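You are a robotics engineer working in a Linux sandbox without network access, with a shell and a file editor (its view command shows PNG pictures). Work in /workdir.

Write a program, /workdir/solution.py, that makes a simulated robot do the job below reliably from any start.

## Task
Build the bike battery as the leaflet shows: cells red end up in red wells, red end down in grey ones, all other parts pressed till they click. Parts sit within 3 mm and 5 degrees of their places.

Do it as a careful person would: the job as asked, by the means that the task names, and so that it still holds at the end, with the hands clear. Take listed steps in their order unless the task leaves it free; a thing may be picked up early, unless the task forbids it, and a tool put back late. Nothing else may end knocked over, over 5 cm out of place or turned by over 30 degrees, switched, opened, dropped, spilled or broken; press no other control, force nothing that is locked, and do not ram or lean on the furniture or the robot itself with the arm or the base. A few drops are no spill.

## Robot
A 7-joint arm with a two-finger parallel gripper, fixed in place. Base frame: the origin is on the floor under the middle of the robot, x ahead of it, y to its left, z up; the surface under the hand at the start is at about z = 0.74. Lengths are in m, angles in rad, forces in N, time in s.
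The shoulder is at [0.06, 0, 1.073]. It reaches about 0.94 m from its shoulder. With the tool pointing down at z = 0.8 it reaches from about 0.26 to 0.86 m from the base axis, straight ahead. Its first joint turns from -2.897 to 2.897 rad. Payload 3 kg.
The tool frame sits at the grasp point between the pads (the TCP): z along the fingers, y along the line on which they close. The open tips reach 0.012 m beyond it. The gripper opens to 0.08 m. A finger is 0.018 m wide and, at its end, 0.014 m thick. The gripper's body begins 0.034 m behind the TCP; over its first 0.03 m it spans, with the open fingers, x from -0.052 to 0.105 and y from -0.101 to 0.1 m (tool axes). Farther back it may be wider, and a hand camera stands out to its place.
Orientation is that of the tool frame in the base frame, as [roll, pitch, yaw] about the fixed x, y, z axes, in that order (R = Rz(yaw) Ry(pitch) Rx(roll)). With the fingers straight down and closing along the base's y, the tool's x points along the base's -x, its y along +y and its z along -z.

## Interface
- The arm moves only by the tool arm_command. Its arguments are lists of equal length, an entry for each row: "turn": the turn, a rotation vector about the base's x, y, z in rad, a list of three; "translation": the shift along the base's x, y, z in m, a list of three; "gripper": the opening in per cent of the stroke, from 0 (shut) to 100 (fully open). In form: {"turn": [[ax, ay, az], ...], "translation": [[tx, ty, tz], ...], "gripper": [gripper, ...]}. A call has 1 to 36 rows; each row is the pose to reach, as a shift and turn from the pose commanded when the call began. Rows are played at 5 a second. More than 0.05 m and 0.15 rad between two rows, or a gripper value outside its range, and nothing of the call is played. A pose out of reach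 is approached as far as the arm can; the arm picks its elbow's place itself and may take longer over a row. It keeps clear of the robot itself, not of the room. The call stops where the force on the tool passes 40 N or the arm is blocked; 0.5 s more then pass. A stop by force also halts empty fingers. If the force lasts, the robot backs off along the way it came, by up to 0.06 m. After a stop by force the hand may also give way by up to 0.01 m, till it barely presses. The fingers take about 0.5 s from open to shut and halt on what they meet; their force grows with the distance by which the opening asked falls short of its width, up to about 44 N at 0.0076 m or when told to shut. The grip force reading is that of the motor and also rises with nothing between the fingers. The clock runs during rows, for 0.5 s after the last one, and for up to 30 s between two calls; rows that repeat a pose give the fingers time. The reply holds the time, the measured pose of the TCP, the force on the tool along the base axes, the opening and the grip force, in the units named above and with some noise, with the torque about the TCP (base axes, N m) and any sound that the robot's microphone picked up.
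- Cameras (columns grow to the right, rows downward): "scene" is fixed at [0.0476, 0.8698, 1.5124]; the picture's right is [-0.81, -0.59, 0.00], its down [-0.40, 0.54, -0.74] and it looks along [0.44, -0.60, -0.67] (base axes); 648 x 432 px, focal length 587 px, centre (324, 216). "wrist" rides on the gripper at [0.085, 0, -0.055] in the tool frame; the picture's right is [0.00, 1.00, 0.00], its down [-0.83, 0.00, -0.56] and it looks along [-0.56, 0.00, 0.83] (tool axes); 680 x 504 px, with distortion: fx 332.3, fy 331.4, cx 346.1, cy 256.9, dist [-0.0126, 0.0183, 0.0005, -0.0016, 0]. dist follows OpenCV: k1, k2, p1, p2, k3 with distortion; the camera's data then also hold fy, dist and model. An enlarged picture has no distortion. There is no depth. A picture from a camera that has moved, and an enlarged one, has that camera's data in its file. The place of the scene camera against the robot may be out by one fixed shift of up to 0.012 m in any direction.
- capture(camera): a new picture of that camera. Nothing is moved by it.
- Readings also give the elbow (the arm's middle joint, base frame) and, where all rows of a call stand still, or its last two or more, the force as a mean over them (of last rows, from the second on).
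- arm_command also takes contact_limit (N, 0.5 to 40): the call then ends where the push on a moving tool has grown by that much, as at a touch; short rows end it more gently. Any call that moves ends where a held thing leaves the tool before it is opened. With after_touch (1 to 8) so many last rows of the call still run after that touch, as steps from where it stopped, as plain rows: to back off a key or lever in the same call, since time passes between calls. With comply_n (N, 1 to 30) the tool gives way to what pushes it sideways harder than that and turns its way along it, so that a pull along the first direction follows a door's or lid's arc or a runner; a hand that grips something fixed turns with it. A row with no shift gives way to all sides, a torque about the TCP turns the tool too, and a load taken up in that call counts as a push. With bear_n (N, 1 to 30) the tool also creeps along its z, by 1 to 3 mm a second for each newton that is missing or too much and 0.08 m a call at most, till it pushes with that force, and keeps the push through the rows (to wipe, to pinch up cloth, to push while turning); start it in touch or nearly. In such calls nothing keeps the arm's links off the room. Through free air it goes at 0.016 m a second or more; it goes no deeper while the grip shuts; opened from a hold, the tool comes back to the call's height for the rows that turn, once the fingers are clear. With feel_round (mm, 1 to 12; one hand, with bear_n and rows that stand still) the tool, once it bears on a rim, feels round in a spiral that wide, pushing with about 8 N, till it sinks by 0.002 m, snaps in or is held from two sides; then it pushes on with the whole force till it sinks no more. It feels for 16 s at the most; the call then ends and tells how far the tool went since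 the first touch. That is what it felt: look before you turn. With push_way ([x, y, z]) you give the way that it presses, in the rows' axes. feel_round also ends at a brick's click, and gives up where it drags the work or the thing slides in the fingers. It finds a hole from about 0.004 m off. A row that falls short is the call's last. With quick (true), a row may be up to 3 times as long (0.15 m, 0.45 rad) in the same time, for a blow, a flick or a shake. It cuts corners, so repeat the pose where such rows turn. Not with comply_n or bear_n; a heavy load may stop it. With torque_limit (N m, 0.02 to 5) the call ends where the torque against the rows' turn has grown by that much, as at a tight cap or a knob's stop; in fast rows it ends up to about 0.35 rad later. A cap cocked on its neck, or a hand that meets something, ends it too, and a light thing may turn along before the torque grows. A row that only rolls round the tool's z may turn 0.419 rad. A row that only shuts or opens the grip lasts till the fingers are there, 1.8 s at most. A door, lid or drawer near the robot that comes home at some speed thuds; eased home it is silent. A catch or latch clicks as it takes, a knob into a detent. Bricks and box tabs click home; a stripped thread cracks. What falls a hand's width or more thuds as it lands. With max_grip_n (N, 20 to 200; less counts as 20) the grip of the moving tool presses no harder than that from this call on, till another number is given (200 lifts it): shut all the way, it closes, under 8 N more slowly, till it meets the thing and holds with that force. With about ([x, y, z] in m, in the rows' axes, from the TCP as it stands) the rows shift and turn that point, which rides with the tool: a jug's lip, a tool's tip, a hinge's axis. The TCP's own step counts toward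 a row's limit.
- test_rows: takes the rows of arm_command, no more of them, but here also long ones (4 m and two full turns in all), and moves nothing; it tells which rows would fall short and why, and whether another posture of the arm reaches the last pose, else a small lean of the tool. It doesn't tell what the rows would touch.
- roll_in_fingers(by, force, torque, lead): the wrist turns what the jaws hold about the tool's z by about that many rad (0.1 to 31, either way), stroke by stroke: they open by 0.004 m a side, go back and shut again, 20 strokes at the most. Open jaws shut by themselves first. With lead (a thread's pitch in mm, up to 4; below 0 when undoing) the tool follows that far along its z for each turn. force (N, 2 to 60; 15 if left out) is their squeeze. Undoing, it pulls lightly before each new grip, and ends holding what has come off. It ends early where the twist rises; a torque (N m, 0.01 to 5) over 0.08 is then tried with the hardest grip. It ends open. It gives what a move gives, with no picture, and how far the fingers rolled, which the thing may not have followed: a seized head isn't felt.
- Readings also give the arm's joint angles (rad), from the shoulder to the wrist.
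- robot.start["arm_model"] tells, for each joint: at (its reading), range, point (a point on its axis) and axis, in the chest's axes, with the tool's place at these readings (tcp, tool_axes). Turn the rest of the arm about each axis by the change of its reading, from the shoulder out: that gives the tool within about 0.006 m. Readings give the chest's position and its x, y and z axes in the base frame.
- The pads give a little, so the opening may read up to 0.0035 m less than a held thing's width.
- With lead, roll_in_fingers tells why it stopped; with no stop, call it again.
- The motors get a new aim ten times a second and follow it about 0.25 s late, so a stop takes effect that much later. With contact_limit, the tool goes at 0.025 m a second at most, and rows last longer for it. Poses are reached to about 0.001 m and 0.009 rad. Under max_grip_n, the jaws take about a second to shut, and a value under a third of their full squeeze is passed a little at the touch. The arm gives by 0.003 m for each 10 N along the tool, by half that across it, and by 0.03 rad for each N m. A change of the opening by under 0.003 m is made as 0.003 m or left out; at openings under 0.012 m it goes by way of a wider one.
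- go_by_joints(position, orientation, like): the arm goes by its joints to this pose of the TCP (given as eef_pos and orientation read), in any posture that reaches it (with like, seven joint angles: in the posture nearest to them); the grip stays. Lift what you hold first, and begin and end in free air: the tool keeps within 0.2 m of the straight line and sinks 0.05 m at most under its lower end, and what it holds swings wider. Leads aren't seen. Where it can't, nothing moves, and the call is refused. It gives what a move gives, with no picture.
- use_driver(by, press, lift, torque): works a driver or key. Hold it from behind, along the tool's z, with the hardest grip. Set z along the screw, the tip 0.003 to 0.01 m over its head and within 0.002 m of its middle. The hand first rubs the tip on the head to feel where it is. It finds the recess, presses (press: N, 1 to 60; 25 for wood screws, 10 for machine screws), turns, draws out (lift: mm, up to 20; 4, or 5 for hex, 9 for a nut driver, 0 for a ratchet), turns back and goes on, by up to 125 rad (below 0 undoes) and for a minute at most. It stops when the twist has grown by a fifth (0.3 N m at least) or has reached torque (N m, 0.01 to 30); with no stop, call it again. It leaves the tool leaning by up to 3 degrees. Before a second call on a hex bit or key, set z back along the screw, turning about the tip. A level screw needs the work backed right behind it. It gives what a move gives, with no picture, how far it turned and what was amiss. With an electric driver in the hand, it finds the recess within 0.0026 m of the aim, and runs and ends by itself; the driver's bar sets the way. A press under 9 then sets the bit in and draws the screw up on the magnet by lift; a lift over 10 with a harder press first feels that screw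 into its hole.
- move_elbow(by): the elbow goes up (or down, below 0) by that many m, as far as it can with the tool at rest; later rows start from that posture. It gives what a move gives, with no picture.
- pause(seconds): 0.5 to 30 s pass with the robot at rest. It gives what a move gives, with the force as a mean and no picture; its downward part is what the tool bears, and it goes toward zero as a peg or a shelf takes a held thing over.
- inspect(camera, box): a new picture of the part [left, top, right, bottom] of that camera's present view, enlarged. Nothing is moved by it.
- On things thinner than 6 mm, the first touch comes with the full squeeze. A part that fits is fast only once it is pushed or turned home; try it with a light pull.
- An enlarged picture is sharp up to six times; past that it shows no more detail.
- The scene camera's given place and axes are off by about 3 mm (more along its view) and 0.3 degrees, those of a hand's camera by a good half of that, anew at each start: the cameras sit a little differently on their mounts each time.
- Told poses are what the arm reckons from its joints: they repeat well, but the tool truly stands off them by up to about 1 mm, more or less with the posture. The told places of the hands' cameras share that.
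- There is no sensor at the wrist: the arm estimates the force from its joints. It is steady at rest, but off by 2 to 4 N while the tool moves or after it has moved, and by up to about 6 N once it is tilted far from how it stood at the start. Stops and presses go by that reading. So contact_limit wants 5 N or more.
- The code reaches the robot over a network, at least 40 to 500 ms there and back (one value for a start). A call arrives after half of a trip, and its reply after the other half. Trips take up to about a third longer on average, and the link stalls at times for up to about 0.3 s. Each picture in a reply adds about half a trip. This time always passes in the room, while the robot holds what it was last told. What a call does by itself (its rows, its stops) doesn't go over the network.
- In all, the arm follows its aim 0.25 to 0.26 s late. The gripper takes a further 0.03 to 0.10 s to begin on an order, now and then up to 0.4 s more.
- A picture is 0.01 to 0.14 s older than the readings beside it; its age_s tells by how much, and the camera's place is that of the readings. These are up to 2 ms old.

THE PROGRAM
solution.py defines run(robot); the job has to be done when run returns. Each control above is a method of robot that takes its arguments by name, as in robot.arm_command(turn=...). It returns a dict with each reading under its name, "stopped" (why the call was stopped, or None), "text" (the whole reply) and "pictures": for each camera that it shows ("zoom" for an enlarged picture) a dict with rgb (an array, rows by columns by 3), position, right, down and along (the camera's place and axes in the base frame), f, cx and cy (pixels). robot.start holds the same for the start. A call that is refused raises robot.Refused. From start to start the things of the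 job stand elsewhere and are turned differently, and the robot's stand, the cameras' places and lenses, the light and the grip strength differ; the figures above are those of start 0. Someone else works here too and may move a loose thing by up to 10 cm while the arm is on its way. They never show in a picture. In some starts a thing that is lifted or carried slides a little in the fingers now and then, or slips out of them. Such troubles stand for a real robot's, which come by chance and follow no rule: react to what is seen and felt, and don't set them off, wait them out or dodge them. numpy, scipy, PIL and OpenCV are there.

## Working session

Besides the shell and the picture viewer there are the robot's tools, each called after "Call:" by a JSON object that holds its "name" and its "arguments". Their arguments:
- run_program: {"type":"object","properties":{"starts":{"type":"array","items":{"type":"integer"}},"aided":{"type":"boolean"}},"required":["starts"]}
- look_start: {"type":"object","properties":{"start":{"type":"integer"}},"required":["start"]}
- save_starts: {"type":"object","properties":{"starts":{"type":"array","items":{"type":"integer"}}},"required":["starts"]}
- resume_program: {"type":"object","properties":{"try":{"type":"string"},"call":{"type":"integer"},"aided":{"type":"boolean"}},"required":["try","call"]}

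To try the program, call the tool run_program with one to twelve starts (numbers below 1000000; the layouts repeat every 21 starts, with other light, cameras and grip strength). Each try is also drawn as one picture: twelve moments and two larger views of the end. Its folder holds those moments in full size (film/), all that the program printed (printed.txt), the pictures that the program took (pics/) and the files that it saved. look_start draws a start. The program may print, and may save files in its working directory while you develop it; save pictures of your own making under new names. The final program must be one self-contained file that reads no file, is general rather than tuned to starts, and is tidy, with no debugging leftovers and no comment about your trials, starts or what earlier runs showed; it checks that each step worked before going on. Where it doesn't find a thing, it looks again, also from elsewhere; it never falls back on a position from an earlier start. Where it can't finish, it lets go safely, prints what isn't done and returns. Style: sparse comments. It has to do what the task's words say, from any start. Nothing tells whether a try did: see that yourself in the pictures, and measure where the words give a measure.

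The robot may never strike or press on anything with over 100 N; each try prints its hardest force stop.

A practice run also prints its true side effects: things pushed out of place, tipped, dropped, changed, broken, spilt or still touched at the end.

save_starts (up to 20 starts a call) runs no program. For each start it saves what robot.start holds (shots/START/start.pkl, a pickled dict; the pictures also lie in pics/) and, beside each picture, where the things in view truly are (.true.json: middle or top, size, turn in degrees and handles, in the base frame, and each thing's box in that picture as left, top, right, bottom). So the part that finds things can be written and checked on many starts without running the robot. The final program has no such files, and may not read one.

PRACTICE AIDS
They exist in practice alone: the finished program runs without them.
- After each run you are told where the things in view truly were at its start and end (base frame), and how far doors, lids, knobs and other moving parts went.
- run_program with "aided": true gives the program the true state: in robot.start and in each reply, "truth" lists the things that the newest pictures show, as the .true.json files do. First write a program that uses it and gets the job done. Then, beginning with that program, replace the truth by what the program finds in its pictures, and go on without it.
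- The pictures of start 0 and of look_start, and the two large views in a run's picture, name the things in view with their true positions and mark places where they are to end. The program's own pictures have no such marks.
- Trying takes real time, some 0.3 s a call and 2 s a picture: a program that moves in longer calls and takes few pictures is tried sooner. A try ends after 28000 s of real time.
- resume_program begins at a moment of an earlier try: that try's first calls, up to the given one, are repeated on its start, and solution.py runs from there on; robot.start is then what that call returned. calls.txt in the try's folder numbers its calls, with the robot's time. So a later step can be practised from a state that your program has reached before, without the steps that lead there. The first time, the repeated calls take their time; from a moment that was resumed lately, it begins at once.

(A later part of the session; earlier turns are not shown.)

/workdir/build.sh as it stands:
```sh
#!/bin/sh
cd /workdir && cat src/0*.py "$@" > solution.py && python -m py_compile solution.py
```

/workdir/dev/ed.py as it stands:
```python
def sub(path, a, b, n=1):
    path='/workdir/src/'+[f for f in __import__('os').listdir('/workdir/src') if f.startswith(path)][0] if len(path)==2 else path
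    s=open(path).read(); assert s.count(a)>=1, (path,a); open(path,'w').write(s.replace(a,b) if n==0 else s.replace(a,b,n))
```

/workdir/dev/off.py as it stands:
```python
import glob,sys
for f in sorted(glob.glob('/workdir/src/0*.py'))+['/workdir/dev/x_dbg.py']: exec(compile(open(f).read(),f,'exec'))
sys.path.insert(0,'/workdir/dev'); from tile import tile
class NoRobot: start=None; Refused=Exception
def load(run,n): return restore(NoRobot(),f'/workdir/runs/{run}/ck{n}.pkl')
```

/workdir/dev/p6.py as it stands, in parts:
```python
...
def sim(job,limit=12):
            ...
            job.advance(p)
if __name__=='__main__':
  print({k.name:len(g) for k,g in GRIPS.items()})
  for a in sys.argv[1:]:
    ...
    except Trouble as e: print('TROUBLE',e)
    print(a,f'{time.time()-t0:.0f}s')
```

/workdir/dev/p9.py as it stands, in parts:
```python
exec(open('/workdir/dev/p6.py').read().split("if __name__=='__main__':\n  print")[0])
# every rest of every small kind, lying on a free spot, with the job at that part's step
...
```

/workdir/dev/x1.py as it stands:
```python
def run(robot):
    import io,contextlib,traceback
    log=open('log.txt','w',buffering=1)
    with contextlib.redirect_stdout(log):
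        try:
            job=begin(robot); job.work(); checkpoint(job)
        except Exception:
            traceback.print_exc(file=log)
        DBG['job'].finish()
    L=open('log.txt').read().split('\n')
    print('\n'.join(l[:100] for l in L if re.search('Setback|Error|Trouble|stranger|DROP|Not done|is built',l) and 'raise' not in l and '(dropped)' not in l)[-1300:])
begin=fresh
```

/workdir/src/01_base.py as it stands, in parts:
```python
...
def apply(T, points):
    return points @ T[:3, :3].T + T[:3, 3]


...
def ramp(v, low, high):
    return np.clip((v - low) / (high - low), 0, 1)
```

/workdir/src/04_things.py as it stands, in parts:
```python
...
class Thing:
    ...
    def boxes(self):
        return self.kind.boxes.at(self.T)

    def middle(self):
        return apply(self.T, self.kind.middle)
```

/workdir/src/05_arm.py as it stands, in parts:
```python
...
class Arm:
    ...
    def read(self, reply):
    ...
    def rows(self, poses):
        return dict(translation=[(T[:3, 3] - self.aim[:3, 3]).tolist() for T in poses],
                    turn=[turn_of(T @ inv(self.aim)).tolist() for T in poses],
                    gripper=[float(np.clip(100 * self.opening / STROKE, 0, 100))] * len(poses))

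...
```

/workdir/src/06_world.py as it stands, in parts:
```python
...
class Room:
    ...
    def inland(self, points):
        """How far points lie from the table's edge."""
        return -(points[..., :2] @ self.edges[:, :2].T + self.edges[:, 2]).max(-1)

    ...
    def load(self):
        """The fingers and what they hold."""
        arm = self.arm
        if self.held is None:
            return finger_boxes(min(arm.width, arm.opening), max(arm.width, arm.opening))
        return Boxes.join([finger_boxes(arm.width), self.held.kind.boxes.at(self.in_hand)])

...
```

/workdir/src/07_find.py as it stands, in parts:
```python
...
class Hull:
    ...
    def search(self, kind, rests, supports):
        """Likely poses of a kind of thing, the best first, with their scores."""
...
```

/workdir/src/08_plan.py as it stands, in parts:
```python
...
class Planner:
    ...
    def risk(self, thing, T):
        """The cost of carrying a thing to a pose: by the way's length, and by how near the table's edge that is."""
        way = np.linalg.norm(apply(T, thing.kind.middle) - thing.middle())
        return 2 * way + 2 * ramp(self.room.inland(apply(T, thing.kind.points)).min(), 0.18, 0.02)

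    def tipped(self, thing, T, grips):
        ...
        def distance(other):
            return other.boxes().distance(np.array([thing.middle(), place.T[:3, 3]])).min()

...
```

```bash
cd /workdir && export OMP_NUM_THREADS=1 OPENBLAS_NUM_THREADS=1 && cat > dev/p10.py <<'E'
exec(open('/workdir/dev/p6.py').read().split("if __name__=='__main__':\n  print")[0])
for a in sys.argv[1:]:
    run,n=a.split(':'); job=load(run.replace('.','_start'),int(n)); t0=time.time()
    try: sim(job)
    except Trouble as e: print('TROUBLE',e)
    print(a,f'{time.time()-t0:.0f}s')
E
python dev/p10.py 022.24:474 022.24:137 | cut -c1-150 | grep -v "a cell\|cell \|bridge"; for s in 21 27 18 19; do grep -B6 -A3 "Setback" runs/022_start$s/log.txt | cut -c1-200; echo ===; done
```

```text
[474] t=0 PLAN cover/park 3.1 w12 t0o8>t0o8 home=False from [167.95 162.94   0.  ]
      -> [142.62 187.72  53.  ] [0. 0. 1.]
[474] t=0 PLAN socket cap 1.2 w20 t23o8>t23o8 home=True from [-131.19 -364.74    0.  ]
[474] t=0 PLAN cover 0.0 w12 t0o8>t0o8 home=True from [142.62 187.72   0.  ]
022.24:474 20s
[137] t=0 PLAN cover/park 3.3 w12 t0o8>t0o8 home=False from [122.22 245.42   0.  ]
      -> [142.54  87.72  53.  ] [0. 0. 1.]
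[137] t=0 PLAN control board 2.3 w50 t0o8>t0o8 home=True from [ 101.35 -188.52    8.  ]
[137] t=0 PLAN fuse 1.9 w29 t23o8>t67o8 home=True from [ -95.96 -218.69    4.5 ]
[137] t=0 PLAN cover/park 3.1 w12 t0o8>t0o8 home=False from [142.54  87.72   0.  ]
      -> [167.52  62.7   53.  ] [0. 0. 1.]
[137] t=0 PLAN socket cap 1.2 w20 t23o8>t23o8 home=True from [-131.19 -364.74    0.  ]
[137] t=0 PLAN cover 0.0 w12 t0o8>t0o8 home=True from [167.52  62.7    0.  ]
022.24:137 55s
  [88] wide cell moved [-0.64  0.61  0.02  0.    0.    0.  ] share 0.70 like 0.73
  [90] close cell moved [ 0.23 -0.16  0.08  0.    0.    0.  ] share 0.63 like 0.90
  [92] down [-0.58  0.14 -0.11 -0.08  0.05  0.15]
  [95] grip 18.3 39.0
  [97] hand moved [ 0.06 -0.33 -0.22  0.09  0.19 -0.  ] share 0.88 like 0.88
    [98] arm_command {} at [-113.21  191.89  140.79] F [ 2.   0.2 -3.6] w 0.0 | stopped in row 5: the held thing left the tool; the commanded pose is now the measured one
Setback: the arm was stopped on its way (stopped in row 5: the held thing left the tool; the commanded pose is now the measured one).
    [107] go_by_joints {} at [-118.55 -399.9   360.09] F [ 1.9  1.5 -2. ] w 79.6 | 
    [108] go_by_joints {} at [-118.25 -399.81  359.89] F [ 1.   2.5 -1.8] w 79.6 | 
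    [109] go_by_joints {} at [-118.35 -399.8   360.09] F [ 1.   2.5 -1.8] w 79.6 | 
--
[535] t=788 PLAN drag 5.1 w34 t20o2>t20o2 home=False from [235.94 294.8   36.3 ]
  [537] wide cover moved [-0.77 -0.11  0.06  0.    0.   -0.13] share 0.81 like 0.81
  [539] close cover moved [-0.18  0.02  0.16 -0.   -0.    0.12] share 0.80 like 0.81
    [541] arm_command {'contact_limit': 5} at [198.48 320.74  87.49] F [ 0.6 -1.7 -1.2] w 35.9 | stopped in row 10: touch row's line, as far along as the tool got
    [542] arm_command {'bear_n': 5, 'push_way': [0, 0, -1]} at [183.17 313.87  87.39] F [2.2 0.2 6.5] w 35.9 | 
  [544] wide cover moved [-1.63 -2.64  0.01  0.    0.   -4.04] share 0.29 like 0.82
Setback: the cover is not where it was.
[562] t=856 PLAN the cover 5.5 w70 t45o5>t45o5 home=False from [223.13 288.25  36.3 ]
    [564] go_by_joints {} at [106.63 360.18 129.19] F [ 0.1  0.2 -3.3] w 79.6 | 
    [565] go_by_joints {} at [106.73 360.18 128.99] F [ 0.   0.5 -3.2] w 79.6 | 
===
  [131] wide cell moved [ 0.29  0.2  -0.06  0.    0.    0.  ] share 0.68 like 0.58
  [133] close cell moved [-0.28  0.14 -0.04  0.    0.    0.  ] share 0.63 like 0.70
  [135] down [-0.17  0.16  0.02  0.09  0.19 -0.08]
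  [136] grip 18.4 43.5
  [138] hand moved [-0.04 -0.19  0.11  0.31  0.11 -0.  ] share 0.93 like 0.60
    [139] arm_command {} at [ 68.94 417.18 143.13] F [-0.7  0.3  1.7] w 0.0 | stopped in row 4: the held thing left the tool; the commanded pose is now the measured one
Setback: the arm was stopped on its way (stopped in row 4: the held thing left the tool; the commanded pose is now the measured one).
    [149] go_by_joints {} at [-117.62 -399.93  358.63] F [-0.1  0.   0.5] w 79.6 | 
    [150] go_by_joints {} at [-118.33 -400.07  360.03] F [ 0.5 -0.9  0. ] w 79.6 | 
    [151] go_by_joints {} at [-118.19 -399.93  360.03] F [ 0.5 -0.9  0. ] w 79.6 | 
--
  [181] wide cell moved [-0.12 -0.98 -0.01  0.    0.    0.37] share 0.97 like 0.95
  [183] close cell moved [-0.06  0.36 -0.04 -0.   -0.   -0.23] share 0.99 like 0.97
  [185] down [-0.66 -1.18 -0.1  -0.08 -0.12  0.35]
  [188] grip 17.3 44.3
  [190] hand moved [ 0.08 -0.3   0.03  0.1   0.03 -0.08] share 0.87 like 0.90
    [191] arm_command {} at [-45.7  481.62 138.13] F [-1.9  2.7  0.3] w 0.0 | heard: thud stopped in row 5: the held thing left the tool; the commanded pose is now the measured one
Setback: the arm was stopped on its way (stopped in row 5: the held thing left the tool; the commanded pose is now the measured one).
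    [197] go_by_joints {} at [-118.7   139.59  359.93] F [-0.7  0.   1.2] w 79.6 | 
    [198] go_by_joints {} at [-118.62  140.23  359.93] F [0.  0.3 0.3] w 79.6 | 
    [199] go_by_joints {} at [-118.77  140.09  360.03] F [0.  0.4 0.3] w 79.6 | 
===
    [418] arm_command {'contact_limit': 7} at [  0.44 -78.26  67.71] F [-0.6 -1.1 -1.9] w 49.3 | heard: snap stopped in row 8: touch row's line, as far along as the tool got
  [418] touch [ 0.05  0.41  0.25  0.24 -0.04 -0.06] [-0.6 -1.1 -1.9]
  [419] seated [ 0.05  0.41  0.25  0.36 -0.05 -0.06] [ 0.05 -1.24 -3.45]
[421] t=564 PLAN the fuse 3.8 w29 t15o8>t75o8 home=True from [176.03 -19.84   4.5 ]
  [423] wide fuse moved [ 0.66  0.2  -0.01  0.   -0.   -0.12] share 0.98 like 0.75
  [425] close fuse moved [-2.6   0.71 -0.09 -0.    0.   -0.35] share 0.29 like 0.82
Setback: the fuse is not where it was.
[443] t=596 PLAN the fuse 1.9 w29 t23o8>t67o8 home=True from [149.83  27.61   4.5 ]
    [445] go_by_joints {} at [151.55  -6.08 104.21] F [ 0.6 -0.4  0.7] w 44.9 | 
    [446] go_by_joints {} at [151.15  -6.38 104.31] F [-0.1 -0.8  1.3] w 44.9 | 
===
[304] t=451 PLAN a bridge 0.0 w12 t0o8>t0o8 home=True from [ 191.35 -232.62    0.  ]
  [306] wide bridge moved [-0.47 -0.37 -0.05  0.    0.    0.06] share 0.98 like 0.99
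  [308] close bridge moved [ 0.25 -0.16 -0.01  0.    0.   -0.05] share 0.99 like 1.00
  [310] down [ 0.09 -0.47  0.06  0.1   0.32 -0.14]
  [313] grip 11.1 50.4
    [314] arm_command {} at [ 190.92 -232.62   67.91] F [-1.5 -0.4 -0.7] w 0.0 | stopped in row 4: the held thing left the tool; the commanded pose is now the measured one
Setback: the bridge slipped out of the fingers.
    [321] go_by_joints {} at [-117.97 -140.98  360.01] F [-0.4  0.7 -0.6] w 79.8 | 
    [322] go_by_joints {} at [-118.17 -140.18  360.01] F [-0.7  0.1  0.1] w 79.8 | 
    [323] go_by_joints {} at [-118.37 -139.98  360.01] F [-0.7  0.2  0.1] w 79.8 | 
===
```

```bash
cd /workdir && export OMP_NUM_THREADS=1 OPENBLAS_NUM_THREADS=1 && python - <<'E'
exec(open('/workdir/dev/ed.py').read())
sub('08','''        """The cost of carrying a thing to a pose: by the way's length, and by how near the table's edge that is."""
        way = np.linalg.norm(apply(T, thing.kind.middle) - thing.middle())
        return 2 * way + 2 * ramp(self.room.inland(apply(T, thing.kind.points)).min(), 0.18, 0.02)
''','''        """The cost of carrying a thing to a pose: the way's length, the nearness of the table's edge and, if it is parked, of the case."""
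        room, points = self.room, apply(T, thing.kind.points)
        way = np.linalg.norm(apply(T, thing.kind.middle) - thing.middle())
        crowding = ramp(room.things[0].boxes().distance(points).min(), 0.1, 0.02) if self.reserved else 0
        return 2 * way + 2 * ramp(room.inland(points).min(), 0.18, 0.02) + 2 * crowding
''')
E
python dev/p10.py 022.24:137 | cut -c1-150 | grep -v "a cell\|cell \|bridge"; sed -i 's/^ODDS=.*/ODDS={CELL:0.0,BRIDGE:0.0,BOARD:0.5,FUSE:0.3,CAP:0.3,COVER:0.7}/; s/^SEED=.*/SEED=1/' dev/x5.py; ./build.sh dev/x_dbg.py dev/x1.py dev/x5.py
```

```text
[137] t=0 PLAN cover/park 4.6 w12 t0o8>t0o8 home=False from [122.22 245.42   0.  ]
      -> [  17.18 -362.18   53.  ] [0. 0. 1.]
[137] t=0 PLAN control board 2.3 w50 t0o8>t0o8 home=True from [ 101.35 -188.52    8.  ]
[137] t=0 PLAN fuse 7.7 w29 t15o8>t15o8 home=False from [ -95.96 -218.69    4.5 ]
      -> [ -57.72 -237.12    4.5 ] [-1.  0.  0.]
[137] t=0 PLAN fuse 2.5 w29 t45o8>t45o8 home=True from [ -57.72 -241.37    4.5 ]
[137] t=0 PLAN socket cap 1.3 w20 t23o8>t23o8 home=True from [-131.19 -364.74    0.  ]
[137] t=0 PLAN cover 0.0 w12 t0o8>t0o8 home=True from [  17.18 -362.18    0.  ]
022.24:137 53s
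```

Call:
{"name": "run_program", "arguments": {"starts": [22,23,24,26,28,12]}}

```text
start 22: the program ran to its end; ended at 984 s after 565 calls; force stops 0; side effects: none; picture: runs/023_start22/film.png
truly, at the start (base frame, m): battery cell middle [0.553, 0.6, 0.772], turned 93.0 degrees; battery cell middle [0.63, 0.611, 0.772], turned -87.0 degrees; battery cell middle [0.536, 0.471, 0.776], turned -17.0 degrees; battery cell middle [0.584, 0.47, 0.776], turned 20.0 degrees; battery cell middle [0.387, 0.344, 0.772], turned 96.0 degrees; battery cell middle [0.583, 0.422, 0.776], turned 94.0 degrees; battery cell middle [0.534, 0.375, 0.776], turned 131.0 degrees; battery cell middle [0.582, 0.374, 0.776], turned 168.0 degrees; battery cell middle [0.46, 0.17, 0.772], turned 175.0 degrees; battery cell middle [0.581, 0.326, 0.776], turned -118.0 degrees; cell bridge middle [0.72, 0.078, 0.751], turned 128.0 degrees; cell bridge middle [0.755, -0.134, 0.751], turned 165.0 degrees; cell bridge middle [0.415, 0.036, 0.751], turned -98.0 degrees; cell bridge middle [0.441, -0.196, 0.751], turned -176.0 degrees; cell bridge middle [0.475, -0.331, 0.751], turned 19.0 degrees; control board middle [0.582, -0.126, 0.776], turned -117.0 degrees
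truly, at the end (base frame, m): battery cell middle [0.521, 0.195, 0.786], turned 148.0 degrees; battery cell middle [0.521, 0.169, 0.786], turned 61.0 degrees; battery cell middle [0.559, 0.195, 0.786], turned 19.0 degrees; battery cell middle [0.521, 0.143, 0.786], turned 124.0 degrees; battery cell middle [0.521, 0.117, 0.786], turned -94.0 degrees; battery cell middle [0.521, 0.091, 0.786], turned 131.0 degrees; battery cell middle [0.559, 0.091, 0.786], turned -127.0 degrees; cell bridge middle [0.54, 0.117, 0.825], turned 90.0 degrees; cell bridge middle [0.54, 0.143, 0.825], turned 90.0 degrees; cell bridge middle [0.54, 0.091, 0.825], turned -90.0 degrees; cell bridge middle [0.54, 0.169, 0.825], turned -90.0 degrees; cell bridge middle [0.54, 0.195, 0.825], turned 90.0 degrees; control board middle [0.528, 0.059, 0.796], turned -90.0 degrees; socket cap middle [0.79, -0.202, 0.749], turned -78.0 degrees; battery hood middle [0.747, 0.521, 0.776], turned 101.0 degrees; battery base middle [0.54, 0.131, 0.762], turned -90.0 degrees
DROP control board [ -0. -79.  97.]
DROP found control board [  2. -82.  56.] tilt 0 level True 0.38
Setback: the fingers did not get to the control board.
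Setback: the fingers did not get to the control board.
Setback: the fingers did not get to the control board.
Setback: the fingers did not get to the control board.
Setback: the fingers did not get to the control board.
Setback: the fingers did not get to the control board.
<run_path>.Trouble: the control board could not be put in its place
Not done: the control board; the fuse; the socket cap; the cover.

start 23: the program ran to its end; ended at 1135 s after 634 calls; force stops 0; side effects: none; picture: runs/023_start23/film.png
truly, at the start (base frame, m): battery cell middle [0.719, 0.233, 0.772], turned 35.0 degrees; battery cell middle [0.851, 0.054, 0.772], turned -84.0 degrees; battery cell middle [0.674, 0.114, 0.776], turned -62.0 degrees; battery cell middle [0.708, 0.08, 0.776], turned -25.0 degrees; battery cell middle [0.64, 0.081, 0.776], turned 12.0 degrees; battery cell middle [0.673, 0.046, 0.776], turned 49.0 degrees; battery cell middle [0.606, 0.047, 0.776], turned 86.0 degrees; battery cell middle [0.639, 0.013, 0.776], turned 123.0 degrees; battery cell middle [0.39, -0.153, 0.772], turned 144.0 degrees; battery cell middle [0.605, -0.021, 0.776], turned -163.0 degrees; cell bridge middle [0.467, -0.614, 0.751], turned -163.0 degrees; cell bridge middle [0.254, -0.285, 0.751], turned 49.0 degrees; cell bridge middle [0.3, -0.476, 0.751], turned 89.0 degrees; cell bridge middle [0.217, -0.584, 0.751], turned 7.0 degrees; cell bridge middle [0.172, -0.367, 0.751], turned -29.0 degrees; control board middle [0.528, -0.395, 0.776], turned -149.0 degrees
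truly, at the end (base frame, m): plug-in fuse middle [0.437, -0.257, 0.773], turned -135.0 degrees; battery hood middle [0.51, -0.184, 0.808], turned -135.0 degrees; battery base middle [0.51, -0.184, 0.762], turned -135.0 degrees; parts holder middle [0.502, -0.41, 0.751], turned -150.0 degrees; cell holder middle [0.652, 0.067, 0.752], turned -134.0 degrees; leaflet middle [0.707, -0.488, 0.873], turned -133.0 degrees
Setback: the bridge is not where it was.
DROP found bridge [  14. -549.   12.] tilt 0 level True 0.60
DROP cover [183. 276. 170.]
DROP found cover [ 316. -180.   31.] tilt 55 level False 0.74
Setback: the cover was not gripped.
DROP found cover [ 26. 302.  51.] tilt 84 level False 0.65
The battery is built.

start 24: the program ran to its end; ended at 1682 s after 843 calls; force stops 0; side effects: none; picture: runs/023_start24/film.png
truly, at the start (base frame, m): battery cell middle [0.444, 0.502, 0.772], turned -29.0 degrees; battery cell middle [0.558, 0.621, 0.772], turned 89.0 degrees; battery cell middle [0.564, 0.49, 0.776], turned -12.0 degrees; battery cell middle [0.612, 0.493, 0.776], turned 25.0 degrees; battery cell middle [0.482, 0.39, 0.772], turned 35.0 degrees; battery cell middle [0.615, 0.446, 0.776], turned 99.0 degrees; battery cell middle [0.571, 0.394, 0.776], turned 136.0 degrees; battery cell middle [0.789, 0.401, 0.772], turned -151.0 degrees; battery cell middle [0.447, 0.159, 0.772], turned -86.0 degrees; battery cell middle [0.622, 0.35, 0.776], turned -113.0 degrees; cell bridge middle [0.716, 0.098, 0.751], turned -164.0 degrees; cell bridge middle [0.692, -0.229, 0.751], turned 17.0 degrees; cell bridge middle [0.695, -0.319, 0.751], turned 21.0 degrees; cell bridge middle [0.76, -0.219, 0.751], turned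 140.0 degrees; cell bridge middle [0.54, -0.172, 0.751], turned 107.0 degrees; control board middle [0.691, -0.046, 0.776], turned -65.0 degrees
truly, at the end (base frame, m): plug-in fuse middle [0.59, 0.028, 0.773], turned -90.0 degrees; battery hood middle [0.59, 0.131, 0.808], turned -90.0 degrees; battery base middle [0.59, 0.131, 0.762], turned -90.0 degrees; parts holder middle [0.697, -0.07, 0.751], turned -66.0 degrees; leaflet middle [0.932, 0.068, 0.873], turned -93.0 degrees; cell holder middle [0.591, 0.444, 0.752], turned -86.0 degrees
DROP cover [  83. -273.  192.]
DROP found cover [ 292. -165.   38.] tilt 64 level False 0.74
DROP found bridge [ 202. -425.   12.] tilt 0 level True 0.32
DROP found control board [  95. -185.   36.] tilt 0 level True 0.54
  [341] stranger False
Setback: something has been moved.
DROP found cover [ 208. -309.   74.] tilt 2 level False 0.47
DROP control board [  2. -79. 182.]
DROP found cover [ 223. -309.   64.] tilt 24 level False 0.36
DROP found control board [105. -62.   5.] tilt 90 level True 0.68
DROP socket cap [  6.  51. 286.]
DROP found socket cap [ 89. -37.  10.] tilt 90 level True 0.88
Setback: the fingers did not get to the cover.
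DROP found cover [ 215. -309.   68.] tilt 12 level False 0.42
Setback: the cover was not gripped.
DROP found cover [ 270. -136.   59.] tilt 65 level False 0.35
  [710] stranger True
Setback: the cover was not gripped.
DROP found cover [ 208. -309.   75.] tilt 2 level False 0.40
Setback: the cover was not gripped.
DROP found cover [ 222. -306.   50.] tilt 151 level False 0.64
The battery is built.

start 26: the program ran to its end; ended at 1273 s after 669 calls; force stops 0; side effects: none; picture: runs/023_start26/film.png
truly, at the start (base frame, m): battery cell middle [0.446, 0.547, 0.772], turned 69.0 degrees; battery cell middle [0.635, 0.474, 0.772], turned -84.0 degrees; battery cell middle [0.526, 0.428, 0.776], turned -16.0 degrees; battery cell middle [0.574, 0.428, 0.776], turned 21.0 degrees; battery cell middle [0.404, 0.311, 0.772], turned -70.0 degrees; battery cell middle [0.574, 0.38, 0.776], turned 95.0 degrees; battery cell middle [0.526, 0.332, 0.776], turned 132.0 degrees; battery cell middle [0.574, 0.332, 0.776], turned 169.0 degrees; battery cell middle [0.665, 0.139, 0.772], turned 41.0 degrees; battery cell middle [0.574, 0.284, 0.776], turned -117.0 degrees; cell bridge middle [0.439, -0.167, 0.751], turned 137.0 degrees; cell bridge middle [0.633, 0.015, 0.751], turned -101.0 degrees; cell bridge middle [0.405, 0.035, 0.751], turned 60.0 degrees; cell bridge middle [0.453, -0.367, 0.751], turned 153.0 degrees; cell bridge middle [0.604, -0.348, 0.751], turned 3.0 degrees; control board middle [0.664, -0.088, 0.776], turned -83.0 degrees
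truly, at the end (base frame, m): battery cell middle [0.521, 0.145, 0.786], turned -142.0 degrees; battery cell middle [0.558, 0.119, 0.786], turned -37.0 degrees; battery cell middle [0.521, 0.119, 0.786], turned 30.0 degrees; battery cell middle [0.559, 0.145, 0.786], turned 18.0 degrees; battery cell middle [0.521, 0.093, 0.786], turned 164.0 degrees; battery cell middle [0.52, 0.067, 0.786], turned 82.0 degrees; battery cell middle [0.521, 0.041, 0.786], turned -78.0 degrees; battery cell middle [0.558, 0.041, 0.786], turned 119.0 degrees; cell bridge middle [0.54, 0.093, 0.825], turned -90.0 degrees; cell bridge middle [0.54, 0.041, 0.825], turned -90.0 degrees; cell bridge middle [0.54, 0.067, 0.825], turned 90.0 degrees; cell bridge middle [0.539, 0.145, 0.825], turned 90.0 degrees; cell bridge middle [0.54, 0.119, 0.825], turned 91.0 degrees; control board middle [0.54, 0.014, 0.782], turned 90.0 degrees; plug-in fuse middle [0.54, -0.022, 0.773], turned -91.0 degrees; socket cap middle [0.715, 0.088, 0.75], turned -131.0 degrees
Setback: a cell does not stand in its well as it should.
Setback: the arm was stopped on its way (stopped in row 16: the held thing left the tool; the comman
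DROP found bridge [  13. -200.   12.] tilt 103 level False 0.64
DROP socket cap [133.   2. 242.]
DROP found socket cap [175.  -4.  10.] tilt 90 level True 0.92
Setback: no way was found to put the socket cap in its place.
Setback: no way was found to put the socket cap in its place.
Setback: no way was found to put the socket cap in its place.
Setback: no way was found to put the socket cap in its place.
Setback: no way was found to put the socket cap in its place.
Setback: no way was found to put the socket cap in its place.
<run_path>.Trouble: the socket cap could not be put in its place
Not done: the socket cap; the cover.

start 28: the program ran to its end; ended at 1013 s after 587 calls; force stops 1, the hardest at 40 N; side effects: none; picture: runs/023_start28/film.png
truly, at the start (base frame, m): battery cell middle [0.499, 0.689, 0.772], turned 45.0 degrees; battery cell middle [0.547, 0.634, 0.772], turned 175.0 degrees; battery cell middle [0.572, 0.519, 0.776], turned -17.0 degrees; battery cell middle [0.62, 0.518, 0.776], turned 20.0 degrees; battery cell middle [0.521, 0.494, 0.772], turned -2.0 degrees; battery cell middle [0.619, 0.471, 0.776], turned 94.0 degrees; battery cell middle [0.57, 0.423, 0.776], turned 131.0 degrees; battery cell middle [0.618, 0.423, 0.776], turned 168.0 degrees; battery cell middle [0.513, 0.151, 0.772], turned 129.0 degrees; battery cell middle [0.617, 0.375, 0.776], turned -118.0 degrees; cell bridge middle [0.459, -0.004, 0.751], turned -17.0 degrees; cell bridge middle [0.767, 0.167, 0.751], turned 86.0 degrees; cell bridge middle [0.625, -0.17, 0.751], turned 10.0 degrees; cell bridge middle [0.794, -0.054, 0.751], turned -152.0 degrees; cell bridge middle [0.469, -0.272, 0.751], turned -87.0 degrees;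 control board middle [0.587, -0.008, 0.776], turned -92.0 degrees
truly, at the end (base frame, m): battery cell middle [0.572, 0.245, 0.786], turned -101.0 degrees; battery cell middle [0.61, 0.22, 0.786], turned -28.0 degrees; battery cell middle [0.61, 0.245, 0.786], turned -68.0 degrees; battery cell middle [0.572, 0.141, 0.786], turned 101.0 degrees; battery cell middle [0.61, 0.141, 0.786], turned -121.0 degrees; cell bridge middle [0.591, 0.167, 0.825], turned 90.0 degrees; cell bridge middle [0.591, 0.141, 0.825], turned -90.0 degrees; cell bridge middle [0.591, 0.219, 0.825], turned 90.0 degrees; cell bridge middle [0.591, 0.193, 0.825], turned -90.0 degrees; cell bridge middle [0.591, 0.245, 0.825], turned -90.0 degrees; control board middle [0.598, 0.017, 0.762], turned -92.0 degrees; plug-in fuse middle [0.635, -0.325, 0.744], turned -68.0 degrees; socket cap middle [0.737, 0.062, 0.749], turned 11.0 degrees; battery hood middle [0.727, 0.315, 0.776], turned -98.0 degrees; cell holder middle [0.595, 0.471, 0.752], turned -91.0 degrees
Setback: the cell slipped out of the fingers.
DROP control board [ -38. -105.  194.]
DROP found control board [  12. -174.    5.] tilt 90 level True 0.26
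Setback: the control board was not gripped.
DROP found control board [35. 45. 39.] tilt 0 level True 0.29
Setback: no way was found to put the control board in its place.
DROP found control board [  13. -170.   16.] tilt 64 level False 0.27
Setback: no way was found to put the control board in its place.
DROP found control board [  10. -180.   36.] tilt 0 level False 0.28
Setback: the control board was not gripped.
DROP found control board [  13. -170.   16.] tilt 65 level False 0.28
Setback: no way was found to put the control board in its place.
DROP found control board [ 33. -47.  42.] tilt 6 level False 0.29
Setback: no way was found to put the control board in its place.
<run_path>.Trouble: the control board could not be put in its place
Not done: the control board; the fuse; the socket cap; the cover.

start 12: the program ran to its end; ended at 1636 s after 758 calls; force stops 1, the hardest at 40 N; side effects: none; picture: runs/023_start12/film.png
truly, at the start (base frame, m): battery cell middle [0.454, 0.485, 0.772], turned 81.0 degrees; battery cell middle [0.662, 0.484, 0.772], turned -68.0 degrees; battery cell middle [0.528, 0.376, 0.776], turned -13.0 degrees; battery cell middle [0.576, 0.379, 0.776], turned 24.0 degrees; battery cell middle [0.431, 0.234, 0.772], turned -139.0 degrees; battery cell middle [0.579, 0.331, 0.776], turned 98.0 degrees; battery cell middle [0.533, 0.28, 0.776], turned 135.0 degrees; battery cell middle [0.581, 0.283, 0.776], turned 172.0 degrees; battery cell middle [0.401, 0.086, 0.772], turned 73.0 degrees; battery cell middle [0.584, 0.235, 0.776], turned -114.0 degrees; cell bridge middle [0.441, -0.276, 0.751], turned 74.0 degrees; cell bridge middle [0.699, 0.083, 0.751], turned -46.0 degrees; cell bridge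 middle [0.416, 0.012, 0.751], turned -131.0 degrees; cell bridge middle [0.653, -0.3, 0.751], turned -101.0 degrees; cell bridge middle [0.439, -0.38, 0.751], turned 134.0 degrees; control board middle [0.632, -0.151, 0.776], turned -80.0 degrees
truly, at the end (base frame, m): battery cell middle [0.521, 0.095, 0.786], turned -8.0 degrees; battery cell middle [0.559, 0.068, 0.786], turned -176.0 degrees; battery cell middle [0.521, 0.069, 0.786], turned -93.0 degrees; battery cell middle [0.559, 0.095, 0.786], turned -54.0 degrees; battery cell middle [0.521, 0.016, 0.786], turned 3.0 degrees; battery cell middle [0.521, 0.043, 0.786], turned -40.0 degrees; battery cell middle [0.522, -0.009, 0.786], turned -117.0 degrees; cell bridge middle [0.54, 0.043, 0.825], turned -90.0 degrees; cell bridge middle [0.54, 0.017, 0.825], turned 91.0 degrees; cell bridge middle [0.54, -0.009, 0.825], turned 90.0 degrees; cell bridge middle [0.54, 0.069, 0.825], turned 90.0 degrees; cell bridge middle [0.54, 0.095, 0.825], turned -90.0 degrees; control board middle [0.541, -0.036, 0.782], turned 90.0 degrees; plug-in fuse middle [0.541, -0.072, 0.773], turned -89.0 degrees; socket cap middle [0.821, 0.331, 0.753], turned -171.0 degrees; battery hood middle [0.794, 0.349, 0.776], turned 136.0 degrees
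DROP control board [  51. -135.  172.]
DROP found control board [ 124. -127.    5.] tilt 90 level True 0.62
DROP socket cap [ 24.  77. 239.]
DROP count 22
Setback: the socket cap was not found.
DROP count 22
Setback: the socket cap was not found.
DROP count 22
Setback: the socket cap was not found.
DROP count 22
Setback: the socket cap was not found.
DROP count 22
Setback: the socket cap was not found.
DROP count 22
Setback: the socket cap was not found.
<run_path>.Trouble: the socket cap could not be put in its place
Not done: the socket cap; the cover.
```

```bash
cd /workdir && export OMP_NUM_THREADS=1 OPENBLAS_NUM_THREADS=1 && grep -A28 "DROP control" runs/023_start22/log.txt | grep -v go_by | cut -c1-170; ls runs/023_start22 runs/023_start28 runs/023_start26| grep ck | tr '\n' ' '; python dev/end.py 023.22:board 023.28:board 023.26:cap
```

```text
DROP control board [ -0. -79.  97.]
Setback: the arm was stopped on its way (dropped).
DROP found control board [  2. -82.  56.] tilt 0 level True 0.38
[413] t=573 PLAN the control board 2.3 w50 t0o8>t0o8 home=True from [  1.6  -82.25  28.  ]
  [419] wide control board moved [-0.86 -0.39 -0.03  0.    0.   -0.93] share 0.64 like 0.68
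  [421] close control board moved [-0.01  0.61  0.02  0.    0.    0.44] share 0.58 like 0.68
    [423] arm_command {'contact_limit': 9} at [  1.45 -82.41  96.06] F [1.1 0.9 2.8] w 66.0 | stopped in row 5: touch row's line, as far along as the tool got
  [423] down [ 0.72 -0.38 14.08  0.23  0.09  0.08]
Setback: the fingers did not get to the control board.
[442] t=649 PLAN the control board 2.3 w50 t0o8>t0o8 home=True from [  0.79 -81.58  28.  ]
  [448] wide control board moved [-0.66 -0.86 -0.    0.    0.   -4.65] share 0.68 like 0.62
  [450] close control board moved [ 0.14  0.02  0.04  0.    0.   -0.11] share 0.64 like 0.72
    [452] arm_command {'contact_limit': 9} at [  0.35 -82.21  96.06] F [2.1 0.7 2.3] w 66.0 | stopped in row 5: touch row's line, as far along as the tool got
  [452] down [ 0.07  0.21 14.02 -0.29  0.09  0.11]
Setback: the fingers did not get to the control board.
[471] t=726 PLAN the control board 2.3 w50 t0o8>t0o8 home=True from [  1.26 -82.27  28.  ]
  [473] wide control board moved [-2.33 -0.37 -0.01  0.    0.   -0.93] share 0.62 like 0.71
  [475] close control board moved [-1.19 -0.25 -0.13  0.    0.   -0.03] share 0.60 like 0.74
    [477] arm_command {'contact_limit': 9} at [ -1.65 -83.11  96.16] F [1.1 3.9 2.5] w 66.0 | stopped in row 5: touch row's line, as far along as the tool got
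  [477] down [ 0.62 -0.22 14.3   0.11 -0.09  0.35]
Setback: the fingers did not get to the control board.
ck104.pkl ck125.pkl ck150.pkl ck167.pkl ck188.pkl ck209.pkl ck230.pkl ck250.pkl ck274.pkl ck302.pkl ck327.pkl ck353.pkl ck382.pkl ck413.pkl ck42.pkl ck442.pkl ck471.pkl ck499.pkl ck528.pkl ck557.pkl ck63.pkl ck83.pkl ck118.pkl ck140.pkl ck162.pkl ck204.pkl ck223.pkl ck243.pkl ck264.pkl ck291.pkl ck318.pkl ck342.pkl ck370.pkl ck39.pkl ck400.pkl ck425.pkl ck443.pkl ck470.pkl ck499.pkl ck525.pkl ck558.pkl ck56.pkl ck580.pkl ck602.pkl ck624.pkl ck646.pkl ck668.pkl ck77.pkl ck98.pkl ck107.pkl ck130.pkl ck152.pkl ck175.pkl ck196.pkl ck217.pkl ck238.pkl ck259.pkl ck282.pkl ck313.pkl ck339.pkl ck365.pkl ck39.pkl ck391.pkl ck420.pkl ck452.pkl ck484.pkl ck509.pkl ck531.pkl ck564.pkl ck586.pkl ck62.pkl ck90.pkl 023_start22 557 control board [  1.73 -81.74  55.95] [0. 0. 1.] True
023_start28 586 control board [ 32.84 -46.97  42.26] [ 0.09 -0.06  0.99] False
023_start26 668 socket cap [175.58  -4.74   9.95] [-1.  0.  0.] True
```

View /workdir/v/a.png

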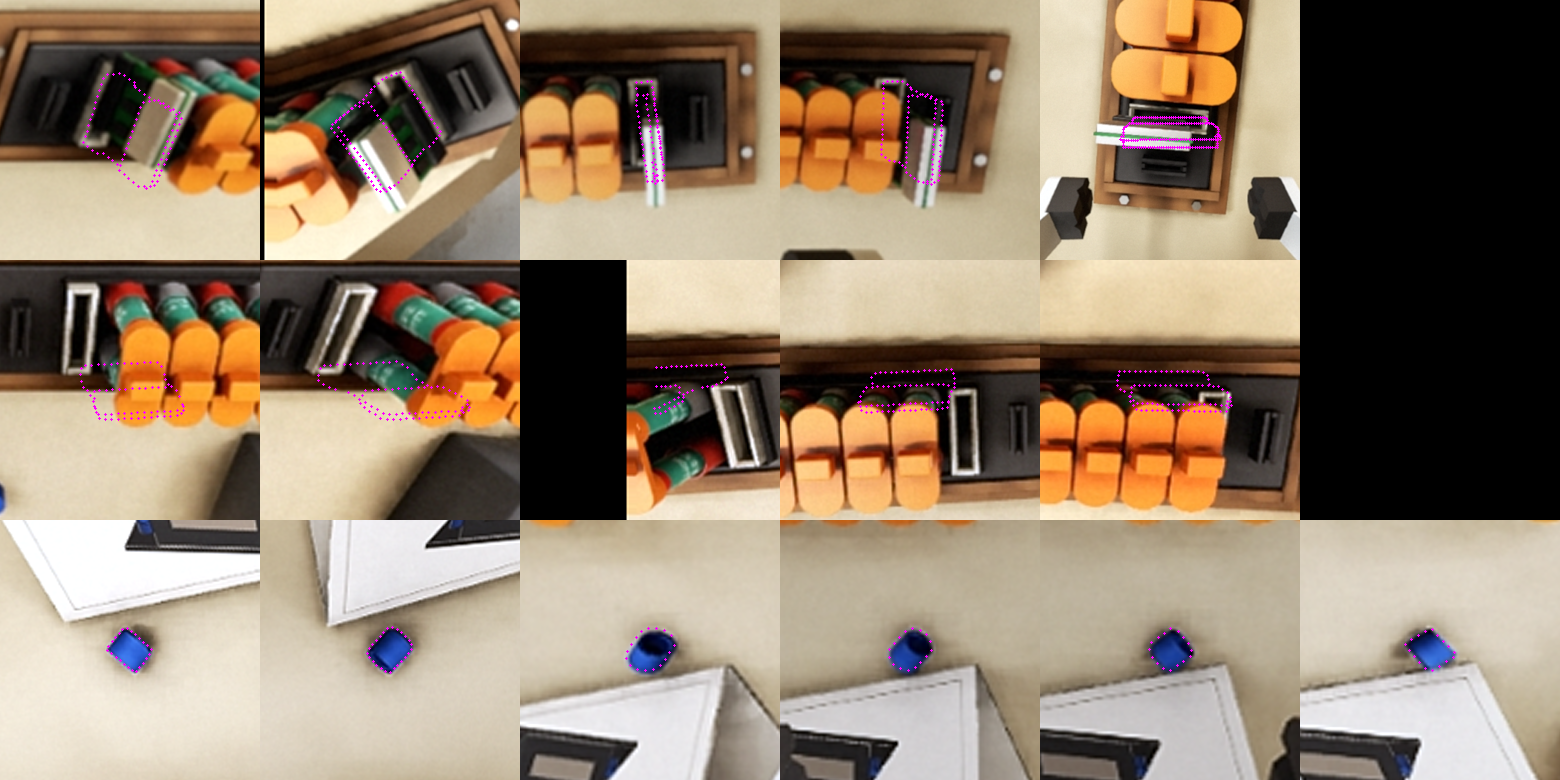

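```bash
cd /workdir && cat > dev/st.py <<'E'
import glob,re,collections
picks=collections.Counter(); rows=[]
for f in sorted(glob.glob('/workdir/runs/*/log.txt')):
    L=open(f).read().split('\n'); kind=None; since=0
    for i,l in enumerate(L):
        m=re.search(r'PLAN (.*?) \d+\.\d w',l)
        if m and m[1]!='again': kind=m[1].split(',')[0].split()[-1]
        m=re.match(r'\s+\[(\d+)\] grip ',l)
        if m: picks[kind]+=1; since=int(m[1])
        m=re.match(r'\s+\[(\d+)\] arm_command.*at \[(.*?)\].*in row (\d+): the held thing left',l)
        if m and not any('DROP '+k in x for x in L[i-1:i+2] for k in ('cell','bri','cont','fuse','sock','cover')): rows.append((f.split('/')[-2],kind,int(m[1])-since,m[3],m[2],'thud' in l))
print(picks)
for r in rows: print(*r)
E
python dev/st.py
```

```text
Counter({'cell': 429, 'bridge': 226, 'cover': 102, 'board': 50, 'fuse': 42, 'cap': 39})
017_start10 cell 1 4   1.08 253.39  99.65 False
017_start10 bridge 3 14   89.25 -130.25  140.75 True
017_start3 cell 3 12 -10.24  57.94 182.89 True
017_start3 cell 1 4  -32.38 -486.57  103.09 False
017_start3 bridge 3 5  119.47 -385.69  147.29 True
017_start6 cell 1 4  45.71 313.56 107.12 False
017_start7 cell 3 8  34.17  35.45 168.13 False
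017_start7 bridge 3 5  184.21 -197.62  148.83 True
018_start7 bridge 3 4 170.37 -27.95 138.82 False
019_start16 cell 1 4  67.13 376.46 106.91 False
019_start17 cell 1 4 -130.88  363.82   95.1  False
019_start17 cell 1 4 -130.88  364.42   96.   False
019_start17 cell 1 4 -14.44 335.39 107.5  False
021_start16 fuse 1 4 -126.24  373.9    60.65 False
021_start17 bridge 3 6  -62.24 -171.27  150.06 True
021_start17 bridge 3 16 129.87 -78.59 151.36 True
021_start26 cover 3 14  -34.72 -429.51  220.4  True
021_start28 bridge 3 7  -45.27 -363.47  164.34 True
022_start19 bridge 1 4  190.92 -232.62   67.91 False
022_start21 cell 3 5 -113.21  191.89  140.79 False
022_start27 cell 3 4  68.94 417.18 143.13 False
022_start27 cell 3 5 -45.7  481.62 138.13 True
023_start26 bridge 3 16  30.9  -82.26 163.71 False
023_start28 cell 1 4  28.92 229.99 100.41 False
```

```bash
cd /workdir && export OMP_NUM_THREADS=1 OPENBLAS_NUM_THREADS=1 && grep -A400 "DROP control" runs/023_start28/log.txt | grep -v go_by | cut -c1-150 | head -24; python dev/end.py 023.28:board:443 023.28:board:499 023.28:board:525
```

```text
DROP control board [ -38. -105.  194.]
Setback: the arm was stopped on its way (dropped).
DROP found control board [  12. -174.    5.] tilt 90 level True 0.26
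[452] t=638 PLAN the control board 11.6 w56 t0o8>t0o8 home=False from [ -14.1  -163.73    5.  ]
  [457] wide control board moved [-2.16  1.79 -0.   -0.   -0.    7.08] share 0.31 like 1.00
  [459] close control board moved [ 1.07  0.63  0.01 -0.   -0.    2.25] share 0.40 like 0.97
  [461] down [ 0.19 -0.12  1.2   0.08  0.37  0.02]
    [464] arm_command {} at [  11.7  -166.83   18.61] F [0.3 1.6 0.3] w 68.0 | stops so far: 1, the hardest at 40 N stopped in row 1: the force on the
  [464] grip 68.0 0.6
    [465] arm_command {} at [  11.6  -166.73   18.71] F [ 0.6  1.3 -0.7] w 72.0 | stops so far: 1, the hardest at 40 N
    [466] arm_command {} at [  11.5  -166.83   61.91] F [ 1.7  0.4 -0.7] w 72.0 | stops so far: 1, the hardest at 40 N
Setback: the control board was not gripped.
    [467] arm_command {} at [  12.1  -167.23  132.21] F [-0.1  0.1  0.3] w 72.0 | stops so far: 1, the hardest at 40 N
    [468] arm_command {} at [-118.68  400.21  359.51] F [ 1.3  0.6 -0.6] w 80.0 | stops so far: 1, the hardest at 40 N
    [470] arm_command {} at [-117.97  139.91  359.61] F [ 1.3  1.9 -0.4] w 80.0 | stops so far: 1, the hardest at 40 N
    [472] arm_command {} at [-118.13 -139.99  359.21] F [ 1.1  1.6 -0.2] w 80.0 | stops so far: 1, the hardest at 40 N
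    [474] arm_command {} at [-118.02 -399.69  359.81] F [ 0.8  2.2 -0.3] w 80.0 | stops so far: 1, the hardest at 40 N
    [476] arm_command {} at [  38.63 -360.3   354.31] F [-0.8  1.8 -0.1] w 80.0 | stops so far: 1, the hardest at 40 N
    [477] arm_command {} at [  77.31 -343.05  341.81] F [-1.3  0.6  0. ] w 80.0 | stops so far: 1, the hardest at 40 N
    [479] arm_command {} at [ 40.61 -93.   339.11] F [-0.8  0.3 -1.3] w 80.0 | stops so far: 1, the hardest at 40 N
    [481] arm_command {} at [ 40.79  93.9  338.51] F [ 0.4  0.6 -1.1] w 80.0 | stops so far: 1, the hardest at 40 N
    [483] arm_command {} at [ 76.99 342.75 341.21] F [-0.9  0.2  0.1] w 80.0 | stops so far: 1, the hardest at 40 N
DROP found control board [35. 45. 39.] tilt 0 level True 0.29
Setback: no way was found to put the control board in its place.Traceback (most recent call last):
  File "/workdir/dev/end.py", line 26, in <module>
    run,kind,*n=a.split(':'); run=run.replace('.','_start'); n=int(n[0]) if n else lastck(run); job=load(run,n)
                                                                                                    ~~~~^^^^^^^
  File "<string>", line 5, in load
  File "/workdir/dev/x_dbg.py", line 51, in restore
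    st=pickle.load(open(path,'rb')); job=Job.__new__(Job); a=Arm.__new__(Arm); a.kin=Kinematics.__new__(Kinematics); vars(a.kin).update(st['kin']); vars(a).update(st['arm'])
                   ~~~~^^^^^^^^^^^
FileNotFoundError: [Errno 2] No such file or directory: '/workdir/runs/023_start28/ck443.pkl'
```

View /workdir/v/a.png

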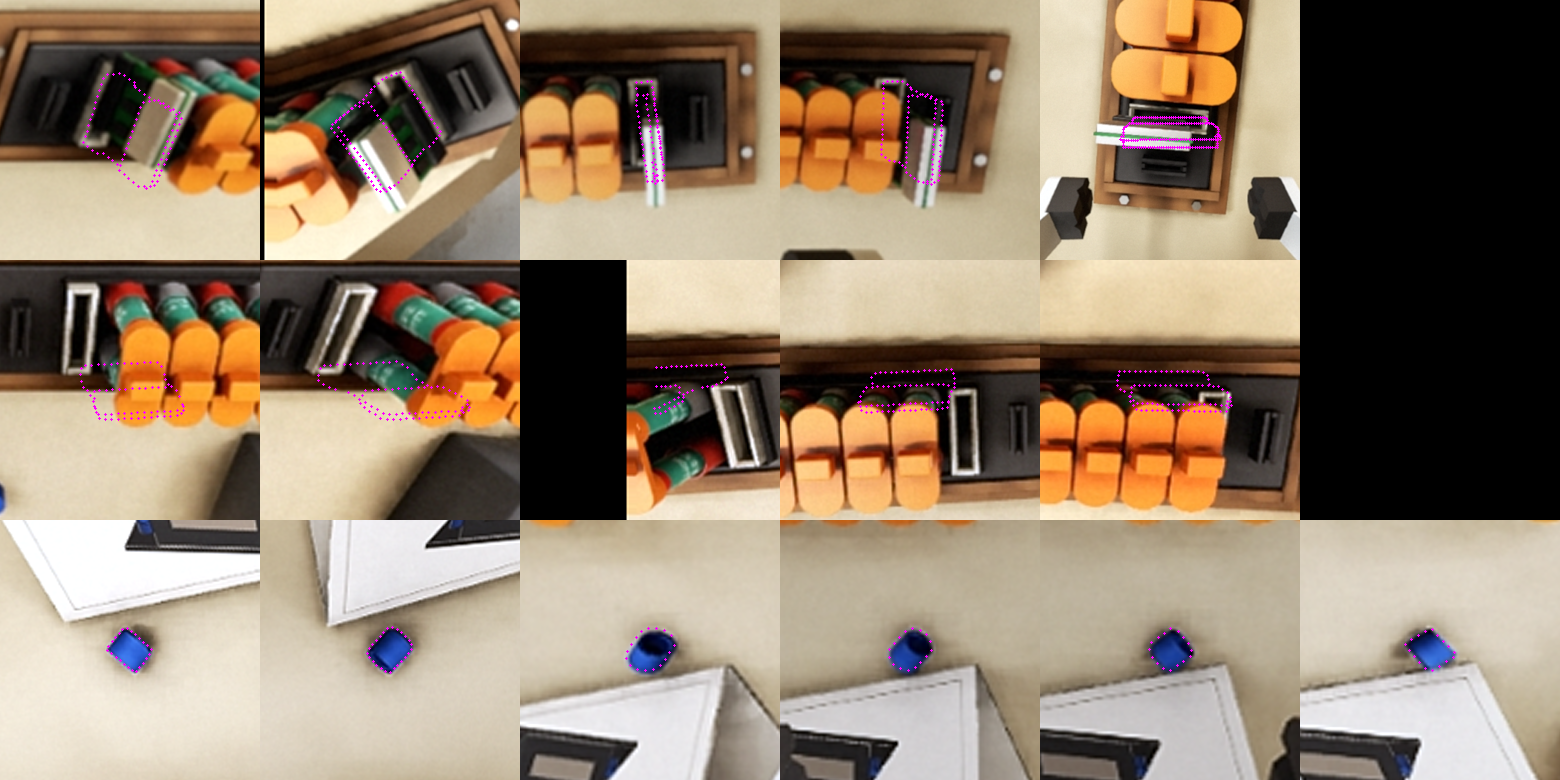

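```bash
cd /workdir && export OMP_NUM_THREADS=1 OPENBLAS_NUM_THREADS=1 && python dev/end.py 023.28:board:452 023.28:board:509
```

```text
023_start28 452 control board [  11.95 -173.87    5.  ] [-1.  0.  0.] True
023_start28 509 control board [  12.52 -169.88   15.65] [-0.9  -0.08  0.44] False
```

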